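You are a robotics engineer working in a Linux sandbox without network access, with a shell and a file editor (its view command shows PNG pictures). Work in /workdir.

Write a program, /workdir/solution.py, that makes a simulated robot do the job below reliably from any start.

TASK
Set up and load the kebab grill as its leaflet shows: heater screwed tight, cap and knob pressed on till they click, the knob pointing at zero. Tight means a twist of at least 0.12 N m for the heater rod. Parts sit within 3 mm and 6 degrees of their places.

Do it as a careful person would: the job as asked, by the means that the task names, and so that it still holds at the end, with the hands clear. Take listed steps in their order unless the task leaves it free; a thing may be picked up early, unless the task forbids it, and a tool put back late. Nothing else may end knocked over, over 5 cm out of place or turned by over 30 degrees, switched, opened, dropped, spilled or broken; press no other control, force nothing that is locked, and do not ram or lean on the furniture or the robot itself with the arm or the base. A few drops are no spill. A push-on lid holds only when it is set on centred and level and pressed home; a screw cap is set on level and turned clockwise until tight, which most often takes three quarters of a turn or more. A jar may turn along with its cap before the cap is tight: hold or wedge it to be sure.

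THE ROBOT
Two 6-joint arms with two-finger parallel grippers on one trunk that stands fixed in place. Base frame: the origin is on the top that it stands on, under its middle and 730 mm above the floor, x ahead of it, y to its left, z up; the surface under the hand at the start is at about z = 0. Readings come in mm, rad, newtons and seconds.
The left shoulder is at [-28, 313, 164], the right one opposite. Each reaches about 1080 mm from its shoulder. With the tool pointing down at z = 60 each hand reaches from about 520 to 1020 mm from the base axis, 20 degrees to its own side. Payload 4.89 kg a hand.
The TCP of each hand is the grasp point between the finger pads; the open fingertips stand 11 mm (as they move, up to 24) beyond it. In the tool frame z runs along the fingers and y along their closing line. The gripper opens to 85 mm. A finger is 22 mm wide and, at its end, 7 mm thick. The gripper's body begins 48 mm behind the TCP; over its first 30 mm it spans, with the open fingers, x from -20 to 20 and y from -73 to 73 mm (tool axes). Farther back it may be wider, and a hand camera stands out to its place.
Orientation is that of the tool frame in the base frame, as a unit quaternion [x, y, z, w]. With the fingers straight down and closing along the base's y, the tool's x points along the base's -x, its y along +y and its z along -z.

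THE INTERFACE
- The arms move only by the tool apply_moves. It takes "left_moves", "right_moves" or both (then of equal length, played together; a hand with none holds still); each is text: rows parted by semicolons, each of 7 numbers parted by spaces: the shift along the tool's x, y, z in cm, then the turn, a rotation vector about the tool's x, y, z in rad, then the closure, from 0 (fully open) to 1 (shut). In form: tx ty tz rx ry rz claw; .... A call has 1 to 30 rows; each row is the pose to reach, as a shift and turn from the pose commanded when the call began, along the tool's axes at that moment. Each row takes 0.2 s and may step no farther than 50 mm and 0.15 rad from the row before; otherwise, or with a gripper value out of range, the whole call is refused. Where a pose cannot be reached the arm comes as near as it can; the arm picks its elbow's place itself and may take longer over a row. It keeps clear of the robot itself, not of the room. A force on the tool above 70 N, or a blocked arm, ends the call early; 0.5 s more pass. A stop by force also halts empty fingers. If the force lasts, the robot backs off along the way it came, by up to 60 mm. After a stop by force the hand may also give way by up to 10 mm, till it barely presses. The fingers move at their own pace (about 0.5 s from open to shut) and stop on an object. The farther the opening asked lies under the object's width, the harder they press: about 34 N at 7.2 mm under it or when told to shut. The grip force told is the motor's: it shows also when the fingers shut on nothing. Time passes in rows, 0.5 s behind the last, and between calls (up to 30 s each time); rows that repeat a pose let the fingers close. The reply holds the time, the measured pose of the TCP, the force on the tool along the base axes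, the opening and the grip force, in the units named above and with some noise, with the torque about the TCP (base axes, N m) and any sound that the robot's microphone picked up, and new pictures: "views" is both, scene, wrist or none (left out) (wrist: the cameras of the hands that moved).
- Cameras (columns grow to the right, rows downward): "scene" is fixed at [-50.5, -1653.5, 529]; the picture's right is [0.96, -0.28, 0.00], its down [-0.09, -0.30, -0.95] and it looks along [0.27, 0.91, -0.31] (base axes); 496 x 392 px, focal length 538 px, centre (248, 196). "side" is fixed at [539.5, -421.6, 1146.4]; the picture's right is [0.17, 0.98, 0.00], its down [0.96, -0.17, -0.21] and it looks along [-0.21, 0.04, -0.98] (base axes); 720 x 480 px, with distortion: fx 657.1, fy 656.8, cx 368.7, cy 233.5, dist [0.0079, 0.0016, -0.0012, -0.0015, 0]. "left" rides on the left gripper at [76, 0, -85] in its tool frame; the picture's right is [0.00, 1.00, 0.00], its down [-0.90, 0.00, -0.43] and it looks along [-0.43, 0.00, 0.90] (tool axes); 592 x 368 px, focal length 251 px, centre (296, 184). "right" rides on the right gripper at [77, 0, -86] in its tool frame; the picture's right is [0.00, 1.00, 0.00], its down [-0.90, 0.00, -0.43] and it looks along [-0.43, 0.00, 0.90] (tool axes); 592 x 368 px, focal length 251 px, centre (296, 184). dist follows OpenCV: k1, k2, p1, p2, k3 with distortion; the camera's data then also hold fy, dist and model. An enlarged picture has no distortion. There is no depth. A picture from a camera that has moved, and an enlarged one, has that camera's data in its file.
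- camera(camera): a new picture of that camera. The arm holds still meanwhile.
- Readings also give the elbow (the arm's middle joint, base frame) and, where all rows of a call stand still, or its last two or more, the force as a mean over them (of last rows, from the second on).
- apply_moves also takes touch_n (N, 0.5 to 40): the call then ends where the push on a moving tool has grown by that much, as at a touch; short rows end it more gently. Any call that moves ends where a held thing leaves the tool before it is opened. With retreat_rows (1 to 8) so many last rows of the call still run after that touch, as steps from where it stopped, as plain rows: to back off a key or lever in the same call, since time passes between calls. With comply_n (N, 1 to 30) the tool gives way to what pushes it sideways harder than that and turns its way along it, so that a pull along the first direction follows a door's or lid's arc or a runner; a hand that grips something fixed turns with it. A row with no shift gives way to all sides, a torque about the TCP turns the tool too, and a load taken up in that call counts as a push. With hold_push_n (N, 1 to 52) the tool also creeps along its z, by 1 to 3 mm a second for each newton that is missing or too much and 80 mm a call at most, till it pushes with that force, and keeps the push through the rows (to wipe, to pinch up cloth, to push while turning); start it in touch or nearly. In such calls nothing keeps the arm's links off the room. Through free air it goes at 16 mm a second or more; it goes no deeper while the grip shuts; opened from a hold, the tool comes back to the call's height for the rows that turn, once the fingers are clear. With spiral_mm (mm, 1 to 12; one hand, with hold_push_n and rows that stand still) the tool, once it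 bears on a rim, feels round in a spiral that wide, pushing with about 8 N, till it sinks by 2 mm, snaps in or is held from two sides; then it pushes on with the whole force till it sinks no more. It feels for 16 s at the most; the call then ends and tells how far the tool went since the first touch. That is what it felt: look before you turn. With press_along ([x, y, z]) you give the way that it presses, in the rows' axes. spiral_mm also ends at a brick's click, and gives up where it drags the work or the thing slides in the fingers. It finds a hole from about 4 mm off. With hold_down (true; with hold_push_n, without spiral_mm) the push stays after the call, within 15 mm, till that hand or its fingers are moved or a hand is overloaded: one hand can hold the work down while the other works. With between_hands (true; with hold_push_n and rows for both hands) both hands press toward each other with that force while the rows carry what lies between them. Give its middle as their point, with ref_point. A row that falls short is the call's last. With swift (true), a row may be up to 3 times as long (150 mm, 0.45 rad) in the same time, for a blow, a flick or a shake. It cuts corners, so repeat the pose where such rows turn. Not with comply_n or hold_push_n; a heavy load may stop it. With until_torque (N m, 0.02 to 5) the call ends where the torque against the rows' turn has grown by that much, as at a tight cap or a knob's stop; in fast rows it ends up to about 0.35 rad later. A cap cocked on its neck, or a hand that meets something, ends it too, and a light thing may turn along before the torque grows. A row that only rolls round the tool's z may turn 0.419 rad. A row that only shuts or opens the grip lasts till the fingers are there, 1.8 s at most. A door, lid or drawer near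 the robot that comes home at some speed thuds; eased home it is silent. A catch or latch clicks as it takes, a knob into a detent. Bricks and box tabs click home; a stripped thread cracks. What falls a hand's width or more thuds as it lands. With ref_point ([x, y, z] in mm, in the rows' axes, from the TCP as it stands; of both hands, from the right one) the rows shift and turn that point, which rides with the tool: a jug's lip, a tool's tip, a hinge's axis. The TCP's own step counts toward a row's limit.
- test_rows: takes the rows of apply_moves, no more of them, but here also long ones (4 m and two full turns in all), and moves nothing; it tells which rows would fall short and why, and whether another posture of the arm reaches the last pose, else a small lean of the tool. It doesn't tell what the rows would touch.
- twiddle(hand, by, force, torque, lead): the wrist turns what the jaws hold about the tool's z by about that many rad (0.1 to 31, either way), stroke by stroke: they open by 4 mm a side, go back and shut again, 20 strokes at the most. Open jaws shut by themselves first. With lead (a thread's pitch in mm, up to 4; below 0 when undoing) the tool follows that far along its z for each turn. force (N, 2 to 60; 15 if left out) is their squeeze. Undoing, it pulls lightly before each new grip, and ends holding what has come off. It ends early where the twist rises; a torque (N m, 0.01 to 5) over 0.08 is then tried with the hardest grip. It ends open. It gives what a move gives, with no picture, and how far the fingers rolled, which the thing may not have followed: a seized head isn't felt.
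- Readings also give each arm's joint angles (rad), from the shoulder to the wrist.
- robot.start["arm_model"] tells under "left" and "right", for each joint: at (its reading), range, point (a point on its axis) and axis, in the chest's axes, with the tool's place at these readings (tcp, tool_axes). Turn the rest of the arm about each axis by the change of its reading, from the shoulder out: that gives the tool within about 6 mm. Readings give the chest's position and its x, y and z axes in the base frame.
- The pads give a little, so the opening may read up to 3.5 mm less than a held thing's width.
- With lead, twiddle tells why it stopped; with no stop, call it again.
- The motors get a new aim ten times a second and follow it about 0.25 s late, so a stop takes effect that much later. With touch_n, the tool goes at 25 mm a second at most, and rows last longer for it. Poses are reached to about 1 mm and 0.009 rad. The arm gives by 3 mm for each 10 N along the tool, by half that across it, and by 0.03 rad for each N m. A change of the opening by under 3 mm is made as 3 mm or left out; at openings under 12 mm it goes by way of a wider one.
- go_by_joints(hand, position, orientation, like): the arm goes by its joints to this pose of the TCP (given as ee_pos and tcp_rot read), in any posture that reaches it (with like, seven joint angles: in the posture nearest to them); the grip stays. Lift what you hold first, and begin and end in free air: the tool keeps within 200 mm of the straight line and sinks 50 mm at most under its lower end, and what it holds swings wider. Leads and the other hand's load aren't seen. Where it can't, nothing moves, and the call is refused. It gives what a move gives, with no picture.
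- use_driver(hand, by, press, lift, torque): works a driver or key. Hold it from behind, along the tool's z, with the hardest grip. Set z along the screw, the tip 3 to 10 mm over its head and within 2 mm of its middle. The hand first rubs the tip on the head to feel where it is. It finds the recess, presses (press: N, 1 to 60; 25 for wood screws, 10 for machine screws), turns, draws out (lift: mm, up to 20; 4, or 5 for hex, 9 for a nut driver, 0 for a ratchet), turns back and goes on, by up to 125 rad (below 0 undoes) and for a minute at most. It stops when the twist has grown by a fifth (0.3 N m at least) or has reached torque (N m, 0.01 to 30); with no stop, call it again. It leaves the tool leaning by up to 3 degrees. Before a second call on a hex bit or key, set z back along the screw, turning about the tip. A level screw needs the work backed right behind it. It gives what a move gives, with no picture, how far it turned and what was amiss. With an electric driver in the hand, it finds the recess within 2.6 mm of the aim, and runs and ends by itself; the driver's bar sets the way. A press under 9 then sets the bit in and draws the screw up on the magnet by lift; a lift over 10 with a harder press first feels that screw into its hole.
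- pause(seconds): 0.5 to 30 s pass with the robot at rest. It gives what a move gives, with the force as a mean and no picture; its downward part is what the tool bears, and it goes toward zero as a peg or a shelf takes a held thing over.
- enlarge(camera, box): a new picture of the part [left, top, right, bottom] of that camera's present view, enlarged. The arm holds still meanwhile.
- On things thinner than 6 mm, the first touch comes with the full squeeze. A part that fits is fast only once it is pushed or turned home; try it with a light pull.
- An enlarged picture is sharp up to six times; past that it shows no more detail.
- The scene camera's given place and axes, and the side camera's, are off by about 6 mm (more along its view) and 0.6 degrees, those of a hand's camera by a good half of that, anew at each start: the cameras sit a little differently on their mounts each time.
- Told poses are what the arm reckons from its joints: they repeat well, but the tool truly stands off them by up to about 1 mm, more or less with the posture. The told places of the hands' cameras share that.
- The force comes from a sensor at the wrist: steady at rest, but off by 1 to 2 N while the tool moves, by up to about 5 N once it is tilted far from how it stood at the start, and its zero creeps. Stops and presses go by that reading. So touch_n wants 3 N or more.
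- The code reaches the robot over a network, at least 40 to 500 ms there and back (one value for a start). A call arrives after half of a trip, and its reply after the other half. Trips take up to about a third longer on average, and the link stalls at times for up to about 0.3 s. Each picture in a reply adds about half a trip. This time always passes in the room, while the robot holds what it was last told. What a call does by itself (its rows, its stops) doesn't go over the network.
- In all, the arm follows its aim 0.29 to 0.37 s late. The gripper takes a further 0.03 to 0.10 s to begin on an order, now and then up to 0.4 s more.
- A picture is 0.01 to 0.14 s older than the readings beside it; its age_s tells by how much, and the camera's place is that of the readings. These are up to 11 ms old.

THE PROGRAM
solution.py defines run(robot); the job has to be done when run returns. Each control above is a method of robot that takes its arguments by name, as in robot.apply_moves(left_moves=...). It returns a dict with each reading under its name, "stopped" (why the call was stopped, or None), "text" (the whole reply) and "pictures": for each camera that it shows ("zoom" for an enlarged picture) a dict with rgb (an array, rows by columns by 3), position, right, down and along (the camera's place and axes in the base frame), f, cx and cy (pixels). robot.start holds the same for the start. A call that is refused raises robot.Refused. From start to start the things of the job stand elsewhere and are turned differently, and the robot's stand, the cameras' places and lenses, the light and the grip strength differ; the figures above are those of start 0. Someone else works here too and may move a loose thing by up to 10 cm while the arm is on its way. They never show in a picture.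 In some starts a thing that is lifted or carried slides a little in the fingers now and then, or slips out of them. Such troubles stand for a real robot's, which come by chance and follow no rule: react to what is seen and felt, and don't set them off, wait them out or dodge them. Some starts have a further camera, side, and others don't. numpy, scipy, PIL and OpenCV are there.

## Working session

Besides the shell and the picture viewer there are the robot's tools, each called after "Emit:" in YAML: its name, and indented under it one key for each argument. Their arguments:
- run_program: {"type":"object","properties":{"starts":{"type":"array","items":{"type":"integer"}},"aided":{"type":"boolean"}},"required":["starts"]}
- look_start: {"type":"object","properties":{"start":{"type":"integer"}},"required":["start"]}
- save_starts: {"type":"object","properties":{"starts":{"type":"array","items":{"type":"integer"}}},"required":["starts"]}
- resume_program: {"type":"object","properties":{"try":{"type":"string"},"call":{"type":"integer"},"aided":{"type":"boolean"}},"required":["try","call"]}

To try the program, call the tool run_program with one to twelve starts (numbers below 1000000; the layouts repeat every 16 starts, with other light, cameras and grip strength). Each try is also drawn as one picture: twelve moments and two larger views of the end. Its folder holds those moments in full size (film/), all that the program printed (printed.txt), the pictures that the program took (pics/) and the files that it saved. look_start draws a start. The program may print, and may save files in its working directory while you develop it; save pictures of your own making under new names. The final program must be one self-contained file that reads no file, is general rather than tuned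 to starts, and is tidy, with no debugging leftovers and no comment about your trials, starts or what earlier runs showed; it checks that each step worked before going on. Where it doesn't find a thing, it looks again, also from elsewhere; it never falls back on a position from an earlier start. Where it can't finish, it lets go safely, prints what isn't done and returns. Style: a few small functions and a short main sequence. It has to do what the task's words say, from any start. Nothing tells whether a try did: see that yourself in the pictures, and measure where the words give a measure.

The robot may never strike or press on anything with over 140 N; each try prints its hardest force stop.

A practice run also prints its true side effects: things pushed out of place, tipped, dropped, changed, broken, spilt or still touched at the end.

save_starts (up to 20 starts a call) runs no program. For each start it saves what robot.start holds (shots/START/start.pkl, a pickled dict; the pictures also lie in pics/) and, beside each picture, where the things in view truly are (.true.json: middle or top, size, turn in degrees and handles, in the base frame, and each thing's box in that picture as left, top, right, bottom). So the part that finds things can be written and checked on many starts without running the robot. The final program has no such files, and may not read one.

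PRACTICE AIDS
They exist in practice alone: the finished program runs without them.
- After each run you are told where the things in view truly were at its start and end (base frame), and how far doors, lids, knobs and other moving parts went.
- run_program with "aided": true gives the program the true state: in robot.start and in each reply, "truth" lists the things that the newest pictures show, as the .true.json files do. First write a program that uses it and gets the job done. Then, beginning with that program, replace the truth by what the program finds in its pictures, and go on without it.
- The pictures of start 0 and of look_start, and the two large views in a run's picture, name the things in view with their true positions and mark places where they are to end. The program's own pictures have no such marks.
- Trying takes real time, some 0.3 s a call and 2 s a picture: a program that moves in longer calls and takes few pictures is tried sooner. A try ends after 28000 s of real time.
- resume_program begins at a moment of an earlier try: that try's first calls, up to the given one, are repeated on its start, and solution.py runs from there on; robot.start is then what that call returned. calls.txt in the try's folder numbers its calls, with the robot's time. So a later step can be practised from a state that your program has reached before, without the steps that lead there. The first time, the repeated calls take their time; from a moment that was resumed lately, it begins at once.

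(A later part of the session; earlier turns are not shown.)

```bash
cd /workdir; cat src/80_steps.py
```

```text
# ---------------------------------------------------------------- seating and fastening

def expect_depth(arm, tool, most):
    note('depth', at(arm.T) - at(tool))
    check_grip(arm)
    if height_over(arm, tool) > most:
        raise Trouble(f'the {arm.held.kind.name} does not go down')


def seat_heater(world, arm, seat):
    """Sets the heater on its thread; a hand that holds it from above also makes sure that the thread catches."""
    tool = line_up(world, arm, seat, 19)
    lower(arm, tool, -8)
    press(arm, 8)
    if axis_of(arm.T)[2] < -0.995:
        arm.play(np.outer(np.linspace(0.2, 1, 5), np.eye(6)[5]) * min(1.6, 2.8 - abs(arm.q[5])), hold_push_n=6)
        here = arm.T
        if not arm.glide(shift(5 * Z) @ here, 1, touch_n=6)['stopped']:
            raise Trouble("the heater's thread has not caught")
        arm.glide(here)
    check_grip(arm)


def seat_tube(world, arm, seat):
    """Lowers the tube over the heater and then over the socket."""
    lower(arm, line_up(world, arm, seat, 160), -19)
    tool = line_up(world, arm, seat, 19)
    if lower(arm, tool, 2) > 4:
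        press(arm, 10, spiral_mm=4)
    expect_depth(arm, tool, 3)


def seat_on_pin(world, arm, seat):
    """Sets the cap or the knob loosely on its pin."""
    tool = line_up(world, arm, seat, HANDLING[arm.held.kind].mouth + 7)
    if lower(arm, tool, 2) > 4:
        press(arm, 9, spiral_mm=4)
    expect_depth(arm, tool, 4.5)


def seat_cup(world, arm, seat):
    """Lowers a cup over its peg until the fingers are just above the other cups."""
    tool = line_up(world, arm, seat, HANDLING[CUP].mouth + 6)
    if lower(arm, tool, -CUP_DROP, 3) > CUP_DROP + 4:
        press(arm, 8, spiral_mm=4)
    expect_depth(arm, tool, CUP_DROP + 4)


def seat_skewer(world, arm, seat):
    """Lowers a skewer's point into its peg."""
    tool = line_up(world, arm, seat, HANDLING[SKEWER].mouth + 7)
    lower(arm, tool, 12, 3)
    expect_depth(arm, tool, 10)


def screw_tight(world, heater, seat):
    """Turns the heater from above until the twist has risen to more than is asked."""
    heater.T = world.grill.T @ seat @ shift((heater.T[2, 3] - PLATE) * Z)
    leg = grips_of(HANDLING[HEATER].holds[:1]).some([0]).on_the_spot(world, heater.T)
    reach_for(world, heater, leg)
    for _ in range(4):
        text = world.call('twiddle', hand=leg.arm.side, by=20, force=25, torque=TIGHT, lead=2.4)['text']
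        leg.arm.closure = 1 - leg.arm.read('opening') / 85
        if 'rose to the torque' in text:
            let_go(leg.arm, leg.opening, 60)
            return leg.arm
    raise Trouble('the heater does not come tight')


def press_home(world, part, seat):
    """Presses the cap or the knob on with the shut fingertips, harder and harder until it clicks."""
    part.T = world.grill.T @ seat
    leg = grips_of([Hold(0, (part.kind.length + 6,), (0, 15, -15, 30, -30), (20,), (0,))]).on_the_spot(world, part.T)
    arm, tool = leg.arm, part.T @ leg.grip
    with arm.trying(tool):
        hover_over(part, leg)
        arm.glide(shift(12 * Z) @ tool, 5, touch_n=6)
        if -9 < lower(arm, tool, 10) < 0:
            for force in (15, 25, 35, 45, 52):
                if not world.clicked:
                    press(arm, force, 8)
        let_go(arm, 0, 60)
        if not world.clicked:
            raise Trouble(f'the {part.kind.name} does not click')
    arm.grip(44)
    return arm


def set_knob(world, knob, seat):
    """Presses the knob on, and turns it until its mark points at zero."""
    arm, grips = press_home(world, knob, seat), grips_of(HANDLING[KNOB].holds[:1])
    for attempt in range(10):
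        goal = world.grill.T @ seat
        angle = mark_angle(goal, world.look(knob.middle, 200, [130], base=0, wish=from_aside(attempt)))
        note('mark', angle and np.degrees(angle))
        if angle is not None and abs(angle) < rad(2):
            return None
        if angle is not None:
            knob.T, strokes = goal @ turn(Z, angle), turn(Z, np.linspace(0, -np.clip(angle, -0.5, 0.5), 9)[1:])
            leg = grips.leg(world, grips.rate(world, knob.T), grips.rate(world, knob.T @ strokes[-1]), goal, True)
            reach_for(world, knob, leg)
            leg.arm.close_on(leg.width, 25)
            leg.arm.move(knob.T @ strokes @ inv(knob.T) @ leg.arm.T, until_torque=0.4)
            let_go(leg.arm, leg.opening)
    raise Trouble('the knob does not point at zero')


TIGHT = 0.2
SEATING = {HEATER: seat_heater, TUBE: seat_tube, CAP: seat_on_pin,
           CUP: seat_cup, SKEWER: seat_skewer, KNOB: seat_on_pin}
FASTENING = {HEATER: screw_tight, CAP: press_home, KNOB: set_knob}


def sits(world, part, seat, above=6):
    """Whether a part is where it can only be if it is on its seat."""
    local = inv(world.grill.T @ seat) @ part.T
    return norm(at(local)[:2]) < 6 and -6 < local[2, 3] < above and local[2, 2] > np.cos(rad(7))


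def shows_seated(world, part, seat, views):
    goal = Part(part.kind, world.grill.T @ seat)
    fit = refine(goal, views, 6, 0.06, world.besides(part), (0.1, 0.1, part.kind is not SKEWER, 1, 1, 0), goal.T, 5)
    note('confirm', part.kind.name, fit.score, at(fit.T) - at(goal.T), np.degrees(rotvec(inv(goal.T) @ fit.T)))
    return fit.score > 0.8 * STOCK[part.kind][1] and sits(world, fit, seat)


def finish(world, part, seat, arm=None):
    """Fastens a part that is on its seat, and makes sure of it: from where an arm stands, or else from farther off."""
    if part.kind in FASTENING:
        arm = FASTENING[part.kind](world, part, seat)
    part.T = world.grill.T @ seat
    if not (arm and shows_seated(world, part, seat, [arm.photo(part.outline(), 120)])):
        outward = unit(unit(at(part.T) - at(world.grill.T) - PLATE * Z) + Z)
        views = world.look(part.middle, 250, [300], wish=lambda sights: 20 * (1 + axis_of(sights) @ outward))
        if not shows_seated(world, part, seat, views):
            raise Trouble(f'the {part.kind.name} does not sit right')
    part.placed = True


def install(world, part, leg, seat):
    """Carries a part to its seat, seats it and lets go."""
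    arm, hover = leg.arm, hover_height(part.kind)
    pick_up(world, part, leg)
    with arm.trying(leg.goal @ leg.grip):
        arm.travel(joints_for(arm.side, shift(hover * Z) @ leg.goal @ leg.grip))
        for attempt in range(3):
            try:
                SEATING[part.kind](world, arm, seat)
                break
            except Trouble as trouble:
                note('again:', trouble)
                check_grip(arm)
                arm.glide(shift(max(0, hover - height_over(arm, leg.goal @ inv(arm.grasp))) * Z) @ arm.T, 6)
                if attempt == 2:
                    raise
    let_go(arm, leg.opening, 60)
    finish(world, part, seat, arm)


def set_aside(world, part, seat):
    """Moves a part to a free place; ground that is known only from afar is looked at first."""
    for _ in range(3):
        leg = relay_leg(world, part, seat)
        there = Part(part.kind, leg.goal)
        note('relay', leg.cost, leg.arm.side, axis_of(leg.grip), at(leg.goal), axis_of(leg.goal))
        if world.scanned(there.outline()).all():
            pick_up(world, part, leg)
            return put_down(leg)
        world.scan_closely(*world.look(there.middle, 250, [380]), there.middle)
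    raise Trouble(f'no free place for the {part.kind.name}')


# ---------------------------------------------------------------- working through the leaflet

def open_seats(world, kind):
    """The seats of a kind that are still empty, those far from the shoulders and the waiting parts first."""
    taken = [at(part.T) for part in world.all(kind) if part.placed]
    seats = [s for s in HANDLING[kind].seats if all(norm(at(world.grill.T @ s) - place) > 20 for place in taken)]
    shoulders = [arm.base for arm in world.arms]
    waiting = [part.middle for part in world.loose(kind)] or [world.grill.middle]

    def remoteness(seat):
        return np.dot([norm(at(world.grill.T @ seat) - places, axis=1).min() for places in (shoulders, waiting)], (3, 1))
    return sorted(seats, key=remoteness, reverse=True)


def on_the_grill(world):
    """The loose parts that reach over the grill's plate."""
    room = cylinder(at(world.grill.T) + PLATE * Z, at(world.grill.T) + 250 * Z, 106)[None]
    return [part for part in world.parts if not part.placed and cylinder_distance(part.spheres()[:, :3], room).min() < 0]


def look_for(world, kind, hints, most):
    """Searches the table for a missing part, in so many places at most, beginning near the hints."""
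    places = grid(np.arange(60, 600, 170), world.grill.middle[1] + np.arange(-660, 700, 220), [0])
    places = sorted([*(np.multiply(hints, (1, 1, 0))), *places], key=lambda p: norm((p - hints)[:, :2], axis=1).min())
    count = len(world.all(kind))
    for middle in places[:most] if count < STOCK[kind][0] else ():
        with suppress(Trouble):
            views = world.look(middle, 380, [600], wish=from_aside(world.searches))
            world.take_stock([kind], views, middle[:2] + [[-190], [190]])
        note('look_for', kind.name, middle, [(at(p.T).round(), axis_of(p.T).round(2), p.score) for p in world.all(kind)[count:]])
        if len(world.all(kind)) > count:
            return
    world.searches += 1


def next_part(world, kind):
    """The loose part to be moved next: one that is in the way, else one of the kind that lies free and handy."""
    while world.lost:
        part = world.lost.pop()
        look_for(world, part.kind, [part.middle], 5)
    if not world.loose(kind):
        middle = np.r_[np.mean(usual_box(world, kind), 0), 0]
        look_for(world, kind, [middle] + [arm.base + 110 * unit(middle - arm.base) for arm in world.arms], 30)
    choice = on_the_grill(world) or world.loose(kind)
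    if not choice:
        raise Trouble(f'a {kind.name} was not found')
    return min(choice, key=lambda part: (part.tries, burden(world, part), norm(part.middle - world.grill.middle)))


def advance(world, kind):
    """Does the next thing towards filling a seat of a kind."""
    part = next_part(world, kind)
    part.tries += 1
    for _ in range(3):
        inspect(world, part)
        seats = open_seats(world, part.kind)
        for seat in seats if part.kind is kind else ():
            if sits(world, part, seat, 15 if kind is HEATER else 6) and (kind not in FASTENING or part.tries % 2 == 0):
                return finish(world, part, seat)
        seat = next((s for s in seats if seat_costs(world, part.kind, s)[1].min() < np.inf), seats[0])
        grips, end = seat_costs(world, part.kind, seat)
        leg = grips.leg(world, grips.rate(world, part.T), end, world.grill.T @ seat, kind is KNOB)
        note('leg', leg.cost, leg.arm.side, axis_of(leg.grip), leg.opening)
        if part.kind is kind and leg.cost < np.inf:
            return install(world, part, leg, seat)
        set_aside(world, part, seat)
        if part.kind is not kind or on_the_grill(world):
            break


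def empty_hands(world):
    """Puts down what is still held, strikes off what has slipped out, and takes the hands up."""
    for arm in world.arms:
        if arm.held and in_hand(arm):
            put_down(way_down(world, arm))
        elif arm.held:
            world.lose(let_go(arm, max(arm.read('opening'), arm.width) + 8))
        elif at(arm.T)[2] < 250:
            arm.glide(shift(RISE * Z) @ arm.T, 12)


def fill(world, kind):
    """Fills all seats of a kind; after a trouble it tidies up and goes on, unless many moves have filled none."""
    idle, trouble = 0, None
    while open_seats(world, kind):
        left = len(open_seats(world, kind))
        try:
            if trouble:
                empty_hands(world)
                check_grill(world)
            trouble = None
            advance(world, kind)
        except Trouble as error:
            trouble = error
            note('!!', world.robot.n, trouble)
        idle = idle + 1 if len(open_seats(world, kind)) == left else 0
        note('==', kind.name, len(open_seats(world, kind)), world)
        if idle > PATIENCE:
            raise trouble or Trouble(f'no {kind.name} gets to its seat')


def stand_clear(world):
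    """Lets go of whatever is held, at the worst by lowering it until it touches, and takes both arms out of the way."""
    with suppress(Trouble):
        empty_hands(world)
    for arm in world.arms:
        with suppress(Trouble):
            if arm.held:
                lower(arm, arm.T, at(arm.T)[2])
                let_go(arm, arm.width + 10)
            arm.rest()


def run(robot):
    world = World(robot)
    try:
        survey(world)
        note('== stock', [len(world.all(kind)) for kind in STOCK], world)
        for kind in HANDLING:
            fill(world, kind)
    except Trouble as trouble:
        print(f'Stopped: {trouble}.')
    stand_clear(world)
    missing = {kind.name: STOCK[kind][0] - len(world.all(kind)) + len(world.loose(kind)) for kind in HANDLING}
    missing = ', '.join(f'{count} x {name}' for name, count in missing.items() if count)
    print(f'Not in place: {missing}.' if missing else 'The grill is set up and loaded.')
```

```bash
cd /workdir; cat src/50_world.py src/55_survey.py
```

```text
class World:
    """The robot, and all that it knows of the table: the parts, the room's relief, and the finer one of the ground."""
    CORNER, SIZE, UNSEEN, BOARD = np.array([-300, -1500]), np.array([1100, 2600]), 300, 10

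    def __init__(self, robot):
        self.robot, self.readings = robot, dict(robot.start)
        self.wide = dict(robot.start['pictures'])
        self.left, self.right = self.arms = [Arm(self, 'left'), Arm(self, 'right')]
        self.grill, self.parts, self.lost, self.mirages = None, [], [], []
        self.searches, self.clicked = 0, False
        self.bounds, self.sill = np.array([[-420, -1300], [720, 560]], float), np.zeros((0, 7))
        self.grounds = np.full((3, *self.SIZE // 4), np.nan, np.float32)
        self.scan([])

    def call(self, name, **arguments):
        try:
            reply = getattr(self.robot, name)(**arguments)
        except self.robot.Refused as refusal:
            raise Trouble(f'{name} was refused: {refusal}')
        self.readings.update(reply)
        self.clicked |= any(sound in reply.get('heard', '') for sound in ('snap', 'click'))
        return reply

    def all(self, kind):
        return [part for part in self.parts if part.kind is kind]

    def loose(self, kind):
        return [part for part in self.all(kind) if not part.placed]

    def besides(self, part):
        return [other for other in self.parts if other is not part]

    def lose(self, part):
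        """Strikes off a part that is no longer where it was thought to be."""
        self.parts.remove(part)
        self.lost.append(part)

    def solids(self):
        standing = [part for part in self.parts if all(part is not arm.held for arm in self.arms)]
        return np.vstack([MAST, self.sill] + [part.solids() for part in standing])

    def robot_spheres(self):
        mast = [(*(c[:3] + (c[3:6] - c[:3]) * t), c[6] + 3) for c in MAST[:3]
                for t in np.linspace(0, 1, int(norm(c[3:6] - c[:3]) / 25))]
        return np.vstack([mast] + [arm.spheres() for arm in self.arms])

    def unknown(self, points, gap):
        """Which points lie on none of the known parts."""
        result = np.ones(len(points), bool)
        for part in self.parts:
            near = np.flatnonzero(norm(points - part.middle, axis=1) < part.kind.length / 2 + 2 * part.kind.radius + 40)
            result[near] &= cylinder_distance(points[near], part.solids()) > gap * (1 + part.kind.clear)
        return result

    def scan(self, pairs):
        """Maps the table from pairs of views from high up; a point counts if more pairs bear it out than see through it."""
        scans = [(a, levelled(stereo(a, b, middle, 0.4 * a.depth(middle), a.depth(middle) + 80))) for a, b, middle in pairs]
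        self.points = np.vstack([np.zeros((0, 3))] + [off_robot(surface[::3], view) for view, surface in scans])
        self.votes = sum((agreement(self.points, *scan) for scan in scans), np.zeros(len(self.points)))
        self.map_room()

    def map_room(self):
        """Builds the reliefs of all that is not a known part; what no view has reached counts as high."""
        self.points[~self.unknown(self.points, 14), 2] = 0
        cells = self.SIZE // 10
        heights = height_map(self.points[self.votes >= 2], self.CORNER, cells, 10, 0.75, 3)
        places = self.CORNER + 10 * grid(*map(np.arange, cells)).reshape(*cells, 2)
        self.seen = ndimage.binary_fill_holes(ndimage.binary_closing(np.isfinite(heights), iterations=2))
        far = np.min([norm(places - arm.base[:2], axis=-1) for arm in self.arms], 0) > 300
        heights = ndimage.grey_opening(np.nan_to_num(heights), 2)
        heights[~self.seen & far & (places[..., 0] > 250)] = self.UNSEEN
        lowest, median, highest = np.sort(self.grounds, 0)
        self.ground = np.where(np.isnan(highest), lowest, median)
        close = ndimage.map_coordinates(np.isfinite(self.ground), np.indices(cells) * 2.5, order=0)
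        self.room = Relief(np.where(heights > np.where(close, 70, 20), heights, -1), self.CORNER, 10, 100)
        ground = np.minimum(np.nan_to_num(self.ground), 80)
        self.floor = Relief(np.select([ground < 5.5, ground < 17], [-1, self.BOARD], ground), self.CORNER, 4, 24)

    def scan_closely(self, a, b, middle):
        """Takes the ground's heights around a point from two close views; the last three such scans of a spot count."""
        surface = stereo(a, b, middle, 0.5 * a.depth(middle), (a.depth(middle) + middle[2]) * 1.2)
        tall = self.points[:, 2] > 15
        self.votes[tall] += 2 * np.minimum(agreement(self.points[tall], a, surface), 0)
        surface = off_robot(surface[::2], a)
        shown, heights = (height_map(points, self.CORNER, self.ground.shape, 4, 0.4, 4)
                          for points in (surface, surface[self.unknown(surface, 6)]))
        nearest = ndimage.distance_transform_edt(np.isnan(heights), return_distances=False, return_indices=True)
        around = np.minimum(ndimage.minimum_filter(heights[tuple(nearest)], 7), self.BOARD)
        filled = np.where(np.isnan(heights), around, heights)
        shown = ndimage.binary_fill_holes(ndimage.binary_closing(np.isfinite(shown), iterations=3))
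        newest = [ndimage.median_filter(filled, 3), *self.grounds[:2]]
        self.grounds = np.where(ndimage.binary_erosion(shown, iterations=2), np.float32(newest), self.grounds)
        self.map_room()

    def scanned(self, points):
        """Which points lie over ground that has been seen from close by."""
        cells = np.moveaxis((points[..., :2] - self.CORNER) / 4, -1, 0)
        return ndimage.map_coordinates(np.isfinite(self.ground), cells, order=0)

    def obstacles(self, arm, other=None):
        """The distance function of all that an arm has to keep clear of; the other arm rests unless it is given."""
        solids = np.vstack([self.solids(), arm.other.cylinders(arm.other.resting()) if other is None else other])
        low = solids[:, [2, 5]].max(1) + solids[:, 6] < 200

        def distance(points):
            inside = np.minimum(points[..., :2] - self.bounds[0], self.bounds[1] - points[..., :2]).min(-1)
            gaps = np.min([inside, points[..., 2], cylinder_distance(points, solids[~low]), self.room.distance(points)], 0)
            near = points[..., 2] < 290
            gaps[near] = np.min([gaps[near], cylinder_distance(points[near], solids[low]), self.floor.distance(points[near])], 0)
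            return gaps
        return distance

    def credit(self, part):
        """How far the room's relief speaks for a part: it stands clear of other things, and shows there if it is tall."""
        if sum(overlap(part, [mirage]) for mirage in self.mirages if mirage.kind is part.kind) > 1:
            return 0
        around, rim = (self.room.height(part.middle + (part.kind.radius + more) * ring(24)) for more in (25, -4))
        crowded = (around > 60).mean() > 0.35
        missing = part.kind is TUBE and part.upright and not (np.abs(rim - 140) < 30).any()
        return 0.5 if crowded or missing else 0.8 if part.T[2, 2] < -0.8 else 1

    def take_stock(self, kinds, views, box):
        for kind in kinds:
            missing = STOCK[kind][0] - len(self.all(kind))
            self.parts += detect(kind, views, box, self.parts, missing, self.credit) if missing else []
            self.map_room()

    def stations(self, arm, middle, distance, base, wish):
        """Pairs of joint angles from which an arm's camera sees a point, with their costs."""
        angles = grid(rad([0, 18, 36]), circle(8), circle(12))
        angles = angles[(angles[:, 0] > 0) | (angles[:, 1] == 0)]
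        sights = turn(Z, angles[:, 1]) @ turn(Y, angles[:, 0]) @ turn(Z, angles[:, 2] - angles[:, 1]) @ DOWN
        tools = [shift(middle) @ sights @ shift([s * base / 2, 0, -distance]) @ turn(X, -rad(11)) @ inv(CAMERA)
                 for s in (-1, 1)]
        q = joints_for(arm.side, np.stack(tools, 1))
        cost = wish(sights) + 0.5 * np.abs(q[:, 0] - arm.q) @ (1, 1, 1, 0.5, 0.5, 0.3)
        low, high = arm.yaw_range(arm.q[0], self.solids())
        usable = (np.abs(q[:, 0] - q[:, 1]).max(1) < 0.7) & (low < q[:, 0, 0]) & (q[:, 0, 0] < high)
        return [(cost[k], arm, q[k]) for k in np.flatnonzero(usable)]

    def look(self, middle, distance, widths, arms=None, base=60, wish=lambda sights: 12 * (1 + sights[:, 2, 2])):
        """Views of a point from a hand's camera, from one place or from two that lie `base` apart."""
        arms = arms or self.arms
        clear = {arm: self.obstacles(arm) for arm in arms}
        options = [(cost + more / 30, arm, q) for arm in arms for more in (0, 70, 160)
                   for cost, arm, q in self.stations(arm, middle, distance + more, base, wish)]
        for _, arm, q in sorted(options, key=lambda option: option[0]):
            if self.in_sight(arm, q, middle) and arm.clearance(q, clear[arm], 85).min() > 12:
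                break
        else:
            raise Trouble('no place to look from')
        if len(self.parts) > 1:
            arm.other.rest()
        arm.travel(q[0])
        arm.grip(85)
        views = [arm.photo(middle, width) if width else arm.photo() for width in widths]
        if base:
            arm.follow([arm.q, q[1]])
            views += [arm.photo(middle, width) if width else arm.photo() for width in widths]
        return views

    def in_sight(self, arm, q, middle):
        links, tools = skeleton(arm.side, q)
        line = middle + (at(tools @ CAMERA)[:, None] - middle) * np.linspace(0.2, 0.9, 12)[:, None]
        tall = [p.solids() for p in self.parts if p.upright and norm((p.middle - middle)[:2]) > 20 and p.kind.length > 100]
        solids = np.vstack([MAST, arm.other.cylinders(arm.other.resting())] + tall)
        return min(cylinder_distance(line, solids).min(), *((segment_distance(line, a, b) - r).min() for a, b, r in links[:6])) > 12

    def fence_in(self):
        """Bounds the arms' room by the walls and the window sill, which show too poorly to be mapped."""
        x, y, _ = at(self.grill.T)
        self.bounds[1] = x + 345, max(y + 900, 540)
        self.sill = cylinder((x + 355, y - 1500, 255), (x + 355, y + 1500, 255), 60)[None]

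    def move_grill(self, T):
        """Notes the grill's new pose, for it and for what sits on it."""
        change = T @ inv(self.grill.T)
        for part in self.parts:
            part.T = change @ part.T if part.placed else part.T


def off_robot(points, view):
    """The points that do not lie on the robot as it stood for a view."""
    for *centre, radius in view.robot[view.robot[:, 2] - view.robot[:, 3] < World.UNSEEN]:
        points = points[norm(points - centre, axis=1) > radius + 15]
    return points[points[:, 2] > -15]


# ---------------------------------------------------------------- taking stock

def best_grill(views, spots, attitude, others=()):
    rough = [part for view in views for part in search(GRILL, [attitude], spots, [view], 2, 8)]
    return max((refine(part, views, 12, 0.08, others, (1, 1, 0, 0, 0, 1), rounds=5) for part in rough), key=lambda p: p.score)


def find_grill(world):
    """Raises both hands and finds the grill in what they see, from other places if need be."""
    for arm in world.arms:
        arm.glide(shift(100 * Z) @ arm.T, 30)
        arm.grip(0)
        arm.strength = arm.read('gripper_force')
        note('strength', arm.strength)
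        arm.grip(85)
    for more in (0, 0.4, -0.4):
        for arm in world.arms:
            arm.travel(np.array([arm.q[0] + more, 0.05, 0.9, 0.95, np.pi / 2, arm.q[0] + more]))
        views = [arm.photo() for arm in world.arms]
        spots = grid(np.arange(200, 560, 8), np.arange(-800, 400, 8), [0])
        world.grill = best_grill(views, spots, np.eye(4))
        if world.grill.score > 0.14:
            world.grill.placed = True
            world.parts = [world.grill]
            world.fence_in()
            return
    raise Trouble('the grill was not found')


def check_grill(world):
    """Looks whether the grill has been moved."""
    T = world.grill.T
    views = world.look(at(T) + PLATE * Z, 380, [520], base=0)
    spots = at(T) + grid(*[np.arange(-112, 113, 8)] * 2, [0])
    fit = best_grill(views, spots, pose(T[:3, :3]), world.besides(world.grill))
    note('grill', fit.score, at(fit.T) - at(T), np.degrees(rotvec(inv(T) @ fit.T))[2])
    if fit.score > 0.25 and norm(at(fit.T) - at(T)) + 100 * norm(rotvec(inv(T) @ fit.T)) > 3:
        world.move_grill(fit.T)


def calibrate(world, arm):
    """Finds how an arm's camera sits on its mount, from views of the grill from all round."""
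    views, middle = [], at(world.grill.T) + PLATE * Z
    for k in range(5):
        wanted = turn(Z, 2.5 * k) @ turn(Y, rad(20)) @ turn(Z, -1.25 * k) @ DOWN
        views += world.look(middle, 230 + 110 * (k % 2), [390], [arm], 0,
                            lambda sights: 12 * norm(rotvec(inv(wanted) @ sights), axis=1))
    arm.mount = mount_error(views, world.grill)
    return views


def usual_box(world, kind):
    """Where a kind is likely to lie: the skewers right of the grill, the other parts left of it."""
    y = world.grill.middle[1]
    return [(0, y - 600), (640, y + 200)] if kind is SKEWER else [(-40, y + 40), (690, y + 620)]


def survey(world):
    """Maps the table, calibrates both cameras and takes stock of the parts."""
    find_grill(world)
    pairs, y = [], world.grill.middle[1]
    for offset in (390, 130, -130, -390):
        arm = world.left if offset > 0 and y < -300 else world.right
        if arm is world.right:
            world.left.rest()
        middle = np.array([330, y + offset, 0])
        views = world.look(middle, 560, [None, 780], [arm], 70, lambda s: 12 * (1 + s[:, 2, 2]) + 8 * (1 - abs(s[:, 0, 0])))
        pairs += [(*views[::2], middle), (*views[1::2], middle)]
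    views = [view for pair in pairs for view in pair[:2]]
    world.scan(pairs)
    world.take_stock(list(STOCK)[:-1], views, usual_box(world, CUP))
    close = calibrate(world, world.right) + calibrate(world, world.left)
    for view in views + close:
        view.T = view.told @ getattr(world, view.side).mount
    world.grill.T = refine(world.grill, close, 10, 0.05, free=(1, 1, 0, 0, 0, 1), rounds=6).T
    world.parts = [world.grill]
    world.scan(pairs)
    for kind in STOCK:
        world.take_stock([kind], views, usual_box(world, kind))
    return views
```

```bash
cd /workdir; cat src/20_view.py; cat dev/why.py dev/data.py dev/go.sh dev/build.sh dev/m_x.py; ls dev runs | head -150
```

```text
# ---------------------------------------------------------------- pictures

class View:
    """A picture with its camera's pose; `hidden` marks the pixels that are not to be looked at."""

    def __init__(self, picture, arm, robot_spheres):
        axes = Rotation.from_matrix(np.stack([picture[k] for k in ('right', 'down', 'along')], -1)).as_matrix()
        self.told = pose(axes, picture['position'])
        self.side, self.T = arm.side, self.told @ arm.mount
        self.f, self.centre = picture['f'], np.array([picture['cx'], picture['cy']]) - 0.5
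        self.rgb, self.robot = picture['rgb'], robot_spheres
        self.hide(())

    def hide(self, parts):
        """Marks the robot and these parts as hidden."""
        layer.cache_clear()
        self.hidden = np.zeros(self.rgb.shape[:2], np.uint8)
        for *centre, radius in np.vstack([self.robot] + [part.spheres() + (0, 0, 0, 3) for part in parts]):
            outline = apply(pointing(centre - at(self.T), centre), radius * ring(12))
            if self.depth(outline).min() > 5:
                cv2.fillConvexPoly(self.hidden, self.project(outline).round().astype(np.int32), 1)

    def depth(self, points):
        return (points - at(self.T)) @ axis_of(self.T)

    def project(self, points):
        local = (points - at(self.T)) @ self.T[:3, :3]
        return self.centre + self.f * local[..., :2] / np.maximum(local[..., 2:], 1)

    def ray(self, pixels):
        """The lines of sight through these pixels, one unit deep."""
        return (pixels - self.centre) / self.f @ self.T[:3, :2].T + axis_of(self.T)


def sample(image, pixels, outside=0):
    """The image's values at these pixels, of any shape."""
    flat = np.asarray(pixels, np.float32).reshape(-1, 2)
    rows = np.resize(flat, (-(-len(flat) // 1024), 1024, 2))
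    values = cv2.remap(image, rows, None, cv2.INTER_LINEAR, borderValue=(outside,) * 4)
    return values.reshape(rows.shape[0] * 1024, -1)[:len(flat)].reshape(pixels.shape[:-1] + image.shape[2:])


def stereo(a, b, middle, near, far):
    """Surface points around `middle`, between two depths, from two views that were taken side by side."""
    if (at(b.T) - at(a.T)) @ a.T[:3, 0] < 0:
        a, b = b, a
    base = at(b.T) - at(a.T)
    axes = pointing(base, towards=axis_of(a.T))[:3, :3] @ [[0, 0, 1], [0, -1, 0], [1, 0, 0]]
    least = int(a.f * norm(base) / far)
    count = (int(a.f * norm(base) / near) - least) // 16 * 16 + 16
    local = (middle - at(a.T)) @ axes
    height, width = a.hidden.shape
    pixels = grid(np.arange(height) - height / 2, np.arange(-count, width) - width / 2)[:, ::-1].reshape(height, -1, 2)
    rays = (pixels / a.f + local[:2] / local[2]) @ axes[:, :2].T + axes[:, 2]
    seen = [view.project(at(view.T) + 1000 * (rays - offset / a.f * axes[:, 0])) for view, offset in ((a, 0), (b, least))]
    images = [cv2.GaussianBlur(sample(view.rgb, p), (0, 0), 0.8) for view, p in zip((a, b), seen)]
    matcher = cv2.StereoSGBM_create(0, count, 5, P1=600, P2=4000, disp12MaxDiff=1, preFilterCap=31, uniquenessRatio=10,
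                                    speckleWindowSize=200, speckleRange=1, mode=cv2.STEREO_SGBM_MODE_SGBM_3WAY)
    disparity = matcher.compute(*images) / 16
    points = at(a.T) + rays * (a.f * norm(base) / (np.maximum(disparity, 1) + least))[..., None]
    good = (disparity > 1) & (disparity < count - 2)
    for view in (a, b):
        good &= sample(view.hidden, view.project(points), 1) == 0
    return points[good]


def levelled(points):
    """Surface points, raised or lowered so that the table's top among them lies at zero."""
    plan = np.c_[points[:, :2] - points[:, :2].mean(0), np.ones(len(points))]
    low = np.abs(points[:, 2]) < 25
    plane = np.r_[0, 0, np.percentile(points[low, 2], 35)]
    for tolerance in (8, 5, 3, 2, 2):
        near = np.abs(points[:, 2] - plan @ plane) < tolerance
        plane = np.linalg.lstsq(plan[near], points[near, 2], rcond=None)[0]
    return points - np.outer(plan @ plane, Z)


def agreement(points, view, surface):
    """For each point: 1 if the surface seen from a view passes through it, -1 if it lies beyond it, else 0."""
    depths = np.full(np.add(view.hidden.shape, 4) // 2, np.nan)
    rows, columns = depths.shape

    def cells(p):
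        return tuple(np.clip(view.project(p) / 2 + 1, 0, (columns - 1, rows - 1)).astype(int).T[::-1])

    np.fmin.at(depths, cells(surface), view.depth(surface))
    depths[[0, -1]] = depths[:, [0, -1]] = np.nan
    gap = depths[cells(points)] - view.depth(points)
    return (np.abs(gap) < 14).astype(int) - (gap > 22)


def height_map(points, corner, shape, cell, share, least):
    """The height under which a share of each cell's points lie; NaN for cells with too few."""
    cells = np.round((points[:, :2] - corner) / cell).astype(int)
    inside = ((cells >= 0) & (cells < shape)).all(1)
    numbers, z = np.ravel_multi_index(cells[inside].T, shape), points[inside, 2]
    order = np.lexsort((z, numbers))
    numbers, first, count = np.unique(numbers[order], return_index=True, return_counts=True)
    heights = np.full(shape, np.nan)
    heights.flat[numbers[count >= least]] = z[order][first + (share * (count - 1)).astype(int)][count >= least]
    return heights
from data import *
def why(w,part,holds=slice(None),T=None,top=RISE,arms=None,n=4):
    hs=holds if isinstance(holds,list) else HANDLING[part.kind].holds[holds]; g=grips_of(hs); g_styles=np.vstack([h.styles() for h in hs]); T=part.T if T is None else T
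    for arm in arms or w.arms:
        tools=g.tools(T); rises=np.r_[0,12,np.linspace(30,top,int(top/35)+1)]
        reach=shift(np.outer(fingertip(g.widths)-fingertip(g.openings),Z))
        q=joints_for(arm.side,shift(np.outer(rises,Z))[:,None,None]@tools@reach[:,None])
        low,high=arm.yaw_range(arm.yaw_towards(w.grill.middle),w.solids())
        down=(tools[...,2,2]<0.1)&(np.abs(tools[...,2,1])<0.55)
        ik=down&(np.abs(np.diff(q,axis=0)).max((0,3))<0.5); yaw=ik&(low<q[0,...,0])&(q[0,...,0]<high)
        print(arm.side,'down',down.sum(),'ik',ik.sum(),'yaw',yaw.sum(),f([low,high],2))
        srcs={'self':lambda p:np.full(p.shape[:-1],1e3),'table':lambda p:p[...,2].copy(),'floor':w.floor.distance,'room':w.room.distance,
              'other':lambda p:cylinder_distance(p,arm.other.cylinders(arm.other.resting())),'mast':lambda p:cylinder_distance(p,MAST)}
        for i,p in enumerate(w.parts):
            if norm(p.middle-at(T))<500: srcs[f'{p.kind.name}{i}'+('*' if p is part else '')]=(lambda s:lambda x:cylinder_distance(x,s))(p.solids())
        rows=[]
        S,K=np.nonzero(yaw); D=w.obstacles(arm); c=[arm.gaps(q[:,s,k],D,g.openings[s])[0].min() for s,k in zip(S,K)]
        for s,k in [(S[i],K[i]) for i in np.argsort(c)[::-1][:n]]:
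            r={name:arm.gaps(q[:,s,k],d,g.openings[s])[0] for name,d in srcs.items()}
            bad={name:(round(float(v.min()),1),int(v.min(0).argmin())) for name,v in r.items() if v.min()<1.5 and (name=='self' or v.min()<r['self'].min())}
            rows.append((min(v.min() for v in r.values()),f(axis_of(tools[s,k]),2),f(g_styles[s,:5]*[1,57.3,1,1,1]),bad))
        for r in sorted(rows,key=lambda r:-r[0])[:n]: print('   ',round(r[0],1),*r[1:])
def floormap(w,c,half=200,sc=2):
    g=grid(np.arange(half,-half,-1/sc),np.arange(half,-half,-1/sc)); P=np.c_[g+c[:2],np.zeros(len(g))]; n=2*half*sc
    h=ndimage.map_coordinates(w.ground,((P[:,:2]-w.CORNER)/4).T,order=0).reshape(n,n); r=w.room.height(P).reshape(n,n)
    im=cv2.applyColorMap(np.uint8(np.clip((np.nan_to_num(h)+5)*4,0,255)),cv2.COLORMAP_TURBO)[...,::-1].copy(); im[np.isnan(h)]=60
    im[r>0]=(im[r>0]*0.5+np.minimum(r[r>0],250)[:,None]*[0.5,0,0.5]).astype(np.uint8)
    for p in w.parts:
        for s in p.solids():
            a,b=[tuple(((half-(x[:2]-c[:2]))*sc)[::-1].astype(int).tolist()) for x in (s[:3],s[3:6])]
            if p.upright: cv2.circle(im,a,int(s[6]*sc),(255,255,255),1)
            else:
                d=unit(np.cross(s[3:6]-s[:3],Z))*s[6]
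                cv2.polylines(im,[np.array([((half-(x[:2]-c[:2]))*sc)[::-1] for x in (s[:3]+d,s[3:6]+d,s[3:6]-d,s[:3]-d)]).astype(np.int32)],True,(255,255,255),1)
    return im
def near(w,c): return min(w.parts[1:],key=lambda p:norm((p.middle-np.r_[c,0][:3])[:2]))
import sys,glob,pickle,json,time; sys.path.insert(0,'/workdir/dev')
from lib import *
from PIL import Image
np.set_printoptions(precision=2,suppress=True,linewidth=160)
def mk(d):
    v=View.__new__(View); v.__dict__.update(d); v.cache={}; return v
def survey_views(s):
    f=sorted(glob.glob(f'/workdir/runs/01[01]_start{s}/views.pkl'))[-1]
    d=pickle.load(open(f,'rb'))
    return {k:([mk(x) for x in v] if k=='first' else (v[0],[mk(x) for x in v[1]])) for k,v in d.items()}
def truth(s):
    th={}
    for f in glob.glob(f'/workdir/shots/{s}/pics/*.true.json'):
        for t in json.load(open(f))['things']: th[(t['name'],tuple(t['centre']))]=t
    return list(th.values())
def tile(ims,cols):
    H=max(i.shape[0] for i in ims); W=max(i.shape[1] for i in ims); rows=-(-len(ims)//cols)
    m=np.zeros((rows*H,cols*W,3),np.uint8)
    for k,im in enumerate(ims): m[k//cols*H:k//cols*H+im.shape[0],k%cols*W:k%cols*W+im.shape[1]]=im
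    return m
def show(im,name='m'): Image.fromarray(im).save(f'/workdir/tmp/{name}.png')
def overlay(view,parts,scale=1,color=(0,255,255),paints=False,dens=2):
    im=cv2.resize(view.rgb,None,fx=scale,fy=scale,interpolation=cv2.INTER_CUBIC)
    for p in parts:
        m=p.kind.marks(apply(inv(p.T),at(view.T)[None])[0],dens)
        uv=((view.project(apply(p.T,m[:,:3]))+0.5)*scale).astype(int)
        for (u,v),c in zip(uv,m[:,7]):
            if 0<=u<im.shape[1] and 0<=v<im.shape[0] and (c<0 or paints): im[v,u]=color if c<0 else (255,255,0)
    return im
def tiltof(T): return round(float(np.degrees(np.arccos(np.clip(T[2,2],-1,1)))))
def f(x,n=0): return np.round(np.asarray(x,float),n).astype(int if n==0 else float).tolist()
def load(run):
    d=pickle.load(open(f'/workdir/runs/{run}/views.pkl','rb'))
    return {k:([mk(x) for x in v] if isinstance(v,list) else v) for k,v in d.items()}
def _hide(self,parts):
    if not hasattr(self,'robot'):
        self.base=self.hidden.copy(); self.robot=np.zeros((0,4))
    _h(self,parts)
    if hasattr(self,'base'): self.hidden|=self.base
_h=View.hide; View.hide=_hide
exec(open('/workdir/dev/ck.py').read())
def world(run,first=True):
    fs=sorted(glob.glob(f'/workdir/runs/{run}/ck_*.pkl'),key=lambda s:int(s.split('_')[-1][:-4]))
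    w=restore(fs[0] if first is True else fs[-1] if first is False else f'/workdir/runs/{run}/ck_{first}.pkl')
    return w,[mk(x) for x in w.extra or []]
def pic(run,n,w,side,opening=85):
    fn=glob.glob(f'/workdir/runs/{run}/pics/{n:03d}_*.png')[0]; j=json.load(open(fn[:-4]+'.json'))
    j['rgb']=np.array(Image.open(fn).convert('RGB')); arm=getattr(w,side)
    v=View(j,arm,np.zeros((0,4))); v.tool=v.told@inv(CAMERA); h=hand_spheres(opening)
    v.robot=np.c_[apply(v.tool,h[:,:3]),h[:,3]]; v.hide(()); return v
import re
def picfile(run,n):
    calls=[int(m[1]) for l in open(f'/workdir/runs/{run}/log.txt') if (m:=re.match(r'#(\d+) (enlarge|camera)',l))]
    fs=sorted(glob.glob(f'/workdir/runs/{run}/pics/*.png'),key=lambda s:int(s.split('/')[-1].split('_')[0]))
    fs=fs[len(fs)-len(calls):]
    return next(x for c,x in zip(calls,fs) if c>=n)
def img(run,n): return np.array(Image.open(picfile(run,n)).convert('RGB'))
def pic(run,n,w,side,opening=85):
    fn=picfile(run,n); j=json.load(open(fn[:-4]+'.json'))
    j['rgb']=img(run,n); arm=getattr(w,side)
    v=View(j,arm,np.zeros((0,4))); v.tool=v.told@inv(CAMERA); h=hand_spheres(opening)
    v.robot=np.c_[apply(v.tool,h[:,:3]),h[:,3]]; v.hide(()); return v
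def before(run,n):
    ns=sorted(int(s.split('_')[-1][:-4]) for s in glob.glob(f'/workdir/runs/{run}/ck_*.pkl'))
    return world(run,max(k for k in ns if k<n))[0]
def qat(run,n):
    l=next(l for l in open(f'/workdir/runs/{run}/log.txt') if l.startswith(f'#{n} ')); return np.array(eval(re.search(r' q=(\[[^]]*\])',l)[1]))
#!/bin/bash
# go.sh [run call]: dev build, optionally resuming from a checkpoint
cd /workdir; if [ -n "$1" ]; then echo "RESUME='/workdir/runs/$1/ck_$2.pkl'"; else echo "RESUME=None"; fi > tmp/resume.py
dev/build.sh dev/log.py dev/ck.py tmp/resume.py ${MAIN:-dev/m_try.py}; echo "def note(*a): pass" >> dev/lib.py; (cd tmp; python3 -c "import sys; sys.path.insert(0,'..'); import solution")
#!/bin/bash
# usage: build.sh [extra files...]  -> solution.py
cd /workdir; cat src/[0-8]*.py "$@" > solution.py; cat src/[0-8]*.py > dev/lib.py

import time,os,traceback
_run,_note,_survey,_T0=run,note,survey,time.time()
def note(*a):
    if a and isinstance(a[-1],World):
        w=a[-1]; dump(w,f'ck_{w.robot.n}.pkl',getattr(w,'_views',None)); w._views=None; a=a[:-1]+(w.robot.n,round(time.time()-_T0))
    _note(*a)
def survey(w):
    if RESUME:
        w.__dict__.update(restore(RESUME,w.robot).__dict__)
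        for a in w.arms: a.world=w
    else:
        views=_survey(w)
        for v in views: v.cache={}
        w._views=[v.__dict__ for v in views]
def run(robot):
    r=Logged(robot)
    if RESUME: r.start={**r.start,'pictures':{}}
    try: _run(r)
    except Exception: note(traceback.format_exc()); print(traceback.format_exc()[-300:])
    print(r.n,sum(l.startswith('!!') for l in open('log.txt')))
PATIENCE=7
_fill=fill
def fill(w,kind):
    if kind not in (CUP,SKEWER): _fill(w,kind)
dev:
__pycache__
_a.py
body.py
build.sh
c.sh
cases.py
ck.py
data.py
ex.py
fits.py
go.sh
grips.py
hands.py
kin.py
lg.sh
lib.py
log.py
m_collect.py
m_stock.py
m_survey.py
m_try.py
m_x.py
mont.py
s.sh
st.py
t.sh
why.py

runs:
003_start12
004_start12
005_start0
006_start12
007_start0
007_start12
007_start15
007_start4
008_start15
009_start0
009_start15
010_start1
010_start2
010_start3
010_start7
011_start0
011_start10
011_start11
011_start12
011_start13
011_start14
011_start15
011_start4
011_start5
011_start6
011_start8
011_start9
012_start0
012_start12
012_start5
012_start7
013_start0
013_start5
014_start0
014_start12
014_start7
015_start13
015_start15
016_start0
017_start0
018_start0
019_start0
019_start2
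019_start5
019_start9
020_start2
021_start2
022_start2
023_start2
024_start2
025_start2
026_start2
027_start0
027_start2
027_start5
027_start9
028_start12
028_start2
029_start2
030_start0
031_start5
032_start2
033_start2
034_start2
035_start12
035_start8
036_start17
036_start19
036_start20
036_start22
036_start23
036_start24
036_start26
036_start27
036_start28
036_start29
036_start30
036_start31
037_start17
037_start19
037_start20
037_start23
037_start26
037_start27
```

```bash
cd /workdir; ls runs/037_start26 runs/037_start26/film | head -70; cat src/30_see.py | sed -n 1,140p
```

```text
runs/037_start26:
calls.txt
ck_1040.pkl
ck_1109.pkl
ck_1179.pkl
ck_120.pkl
ck_1216.pkl
ck_1289.pkl
ck_1358.pkl
ck_1427.pkl
ck_1496.pkl
ck_1565.pkl
ck_1634.pkl
ck_166.pkl
ck_1703.pkl
ck_1772.pkl
ck_186.pkl
ck_233.pkl
ck_271.pkl
ck_299.pkl
ck_334.pkl
ck_368.pkl
ck_401.pkl
ck_438.pkl
ck_478.pkl
ck_509.pkl
ck_547.pkl
ck_614.pkl
ck_660.pkl
ck_729.pkl
ck_785.pkl
ck_843.pkl
ck_88.pkl
ck_881.pkl
ck_912.pkl
ck_970.pkl
film
film.png
log.txt
pics
printed.txt
solution.py

runs/037_start26/film:
00_0s.png
01_46s.png
02_140s.png
03_349s.png
04_664s.png
05_1018s.png
06_1398s.png
07_1728s.png
08_2125s.png
09_2938s.png
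10_3625s.png
11_4269s.png


# ---------------------------------------------------------------- the parts, and how they look

# Middle and spread of log(red / green), log(blue / green) and log(brightest channel).
COLOURS = {'green': ((-0.55, -0.65, 4.8), (0.3, 0.4, 1.0)), 'purple': ((0.45, 0.33, 5.0), (0.3, 0.2, 1.0)),
           'red': ((0.72, -0.08, 4.8), (0.33, 0.25, 1.0)), 'tan': ((0.16, -0.2, 5.2), (0.15, 0.17, 0.6)),
           'brown': ((0.32, -0.2, 4.7), (0.15, 0.18, 0.6)), 'dark': ((0.0, 0.05, 3.9), (0.17, 0.2, 0.75)),
           'white': ((0.02, -0.03, 5.45), (0.12, 0.16, 0.5)), 'grey': ((-0.02, 0.05, 5.3), (0.12, 0.15, 0.9)),
           'glass': ((-0.06, 0.0, 5.1), (0.18, 0.2, 0.8))}


@dataclass
class Piece:
    """A hollow cylinder along a part's z; `edges` weighs its outline."""
    low: float
    high: float
    outer: float
    inner: float = 0
    colour: str = None
    edges: float = 1
    x: float = 0
    y: float = 0


class Kind:
    """A sort of part."""

    def __init__(self, name, pieces, clear=False):
        self.name, self.pieces, self.clear = name, pieces, clear
        self.table = np.array([(p.x, p.y, p.low, p.high, p.outer, p.inner) for p in pieces])
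        self.length, self.radius = self.table[:, 3].max(), self.table[:, 4].max()
        self.middle = shift(self.length / 2 * Z)

    def hides(self, points, eye):
        """Which points lie behind this part as seen from the eye, all in the part's frame."""
        low, high, outer, inner = self.table[:, 2:].T + np.array([[0.3], [-0.3], [-0.3], [0.3]])
        way = (eye - points)[:, None] + 1e-6
        start = points[:, None, :2] - self.table[:, :2]
        ends = np.clip(np.sort([(z - points[:, 2:]) / way[..., 2] for z in (low, high)], 0), 0, 1)
        nearest = np.clip(-dot(start, way[..., :2]) / dot(way[..., :2], way[..., :2]), *ends)
        radii = [norm(start + t[..., None] * way[..., :2], axis=-1) for t in (nearest, *ends)]
        return ((ends[1] > ends[0]) & (radii[0] < outer) & (np.maximum(*radii[1:]) > inner)).any(1) & (not self.clear)

    def marks(self, eye, density):
        """What the eye should see, as rows of a point, an edge's direction there, a weight and a colour's number.

        Edges have numbers below 0. Seen from aside, a clear part has one for each rim and side, as all have to show.
        """
        rows, aside = [], abs(unit(eye - at(self.middle))[2]) < 0.7
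        groups = -1 - np.arange(4) * (self.clear and aside)
        faint = 0.3 if self.clear and not aside else 1

        def add(piece, radius, angle, z, along, weight, number):
            radius, angle, z = (a.ravel() for a in np.broadcast_arrays(radius, angle, z))
            c, s, one = np.cos(angle), np.sin(angle), np.ones(len(z))
            way = (0 * one, 0 * one, one) if along else (-s, c, 0 * one)
            rows.append(np.stack([piece.x + radius * c, piece.y + radius * s, z, *way, weight * one, number * one], 1))

        for p in self.pieces:
            facing = np.arctan2(eye[1] - p.y, eye[0] - p.x)
            grazing = np.arccos(min(1, p.outer / (np.hypot(eye[0] - p.x, eye[1] - p.y) + 1e-6)))
            count = int((p.high - p.low) * density / 3) + 1
            heights = (p.low + (p.high - p.low) * (np.arange(count) + 0.5) / count)[:, None]
            for radius, (z, weight, group) in product((p.outer, p.inner), zip((p.high, p.low), (1, faint), groups)):
                if radius and p.edges:
                    add(p, radius, circle(int(7 * density * np.sqrt(radius))) + facing, z, False, p.edges * weight, group)
            for angle, group in zip((facing - grazing, facing + grazing), groups[2:]):
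                if p.edges and grazing > 0.5:
                    add(p, p.outer, angle, heights, True, p.edges * min(1, grazing) * faint, group)
            if p.colour:
                number = list(COLOURS).index(p.colour)
                add(p, p.inner + (p.outer - p.inner) * 0.6, circle(8), np.array([[p.low], [p.high]]), False, 1, number)
                if grazing > 0.7 and abs(unit(eye - p.high * Z)[2]) < 0.85:
                    add(p, p.outer, facing + np.array([-0.5, 0, 0.5]), heights, False, 1, number)
        rows = np.vstack(rows)
        return rows[~self.hides(rows[:, :3], eye)]


PLATE, PEG_TOP, SHAFT_OUT = 50, 76, 142
PEGS = 74 * ring(16)[1::2]
GRILL = Kind('grill', [Piece(0, 48, 108, colour='red'), Piece(48, PLATE, 105.5, colour='grey'),
                       Piece(PLATE, 61.5, 19.5, 9.6), Piece(0, 32, 37, colour='dark', edges=0, x=-SHAFT_OUT),
                       Piece(32, 41.3, 3, x=-SHAFT_OUT)]
             + [Piece(0, 32, 12, edges=0, x=x - SHAFT_OUT, y=y) for x, y in grid([-26, 26], [-26, 26])]
             + [Piece(PLATE, PEG_TOP, 7.5, 5, x=x, y=y) for x, y, _ in PEGS])
HEATER = Kind('heater', [Piece(0, 16, 9, edges=0), Piece(16, 27.3, 13.6, colour='white'), Piece(27.3, 112, 10.2),
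                         Piece(112, 135.2, 12.8, colour='white'), Piece(135.2, 146, 3.9)])
TUBE = Kind('tube', [Piece(0, 136, 23.2, 20.8, 'glass')], clear=True)
CAP = Kind('cap', [Piece(0, 4.5, 20, edges=0), Piece(4.5, 6, 25.7, 11.1, 'grey'), Piece(6, 23, 11.1, colour='dark')])
CUP = Kind('cup', [Piece(0, 1, 26, 9.3, 'grey', edges=0), Piece(1, 17.5, 26, 24.7), Piece(1, 12, 9.3, 8.2)])
CAP_LEVEL = 184
READY_GRILL = Kind('grill with cap and cups', GRILL.pieces + [
    replace(piece, low=piece.low + z, high=piece.high + z, x=x, y=y)
    for kind, places in ((CAP, [CAP_LEVEL * Z]), (CUP, PEGS + PLATE * Z)) for x, y, z in places for piece in kind.pieces])
KNOB = Kind('knob', [Piece(0, 12.3, 13.9, 3, 'grey'), Piece(12.3, 17, 13.9, edges=0),
                     Piece(17, 17.7, 13.2, colour='grey')])
SKEWER = Kind('skewer', [Piece(0, 3, 1, edges=0), Piece(3, 35, 1.9), Piece(35, 60.5, 13.5, colour='red', edges=0),
                         Piece(60.5, 66.3, 14.6, colour='purple', edges=0.6), Piece(66.3, 84, 12, colour='tan', edges=0),
                         Piece(84, 109, 13.5, colour='red', edges=0), Piece(109, 115, 14.2, colour='green', edges=0.6),
                         Piece(115, 133, 11, colour='tan', edges=0), Piece(133, 143, 1.9),
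                         Piece(143, 178.5, 7.8, colour='brown')])


@dataclass(eq=False)
class Part:
    """A thing on the table or in a hand; `score` tells how well the pictures bore its pose out."""
    kind: Kind
    T: np.ndarray
    score: float = 0
    placed: bool = False
    tries: int = 0

    @property
    def middle(self):
        return at(self.T @ self.kind.middle)

    @property
    def upright(self):
        return self.T[2, 2] > 0.8

    def solids(self):
        t = self.kind.table
        return np.c_[apply(self.T, t[:, :3]), apply(self.T, t[:, [0, 1, 3]]), t[:, 4]]

    def outline(self):
        """Points around the part's two ends."""
        return apply(self.T @ turn(Z, circle(8)), self.kind.radius * X + np.outer([0, self.kind.length], Z)).reshape(-1, 3)

    def spheres(self):
        """Spheres (x, y, z, radius) that about cover the part."""
        length, radius = self.kind.length, min(self.kind.radius, self.kind.length / 2)
        around = (self.kind.radius - radius) * ring(8)
        heights = np.linspace(0.8 * radius, length - 0.8 * radius, int(length / radius * 0.8))
        centres = np.unique((around + np.outer(heights, Z)[:, None]).reshape(-1, 3), axis=0)
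        return np.c_[apply(self.T, centres), np.full(len(centres), radius + 1)]


@lru_cache(96)
def layer(view, number, blur):
```

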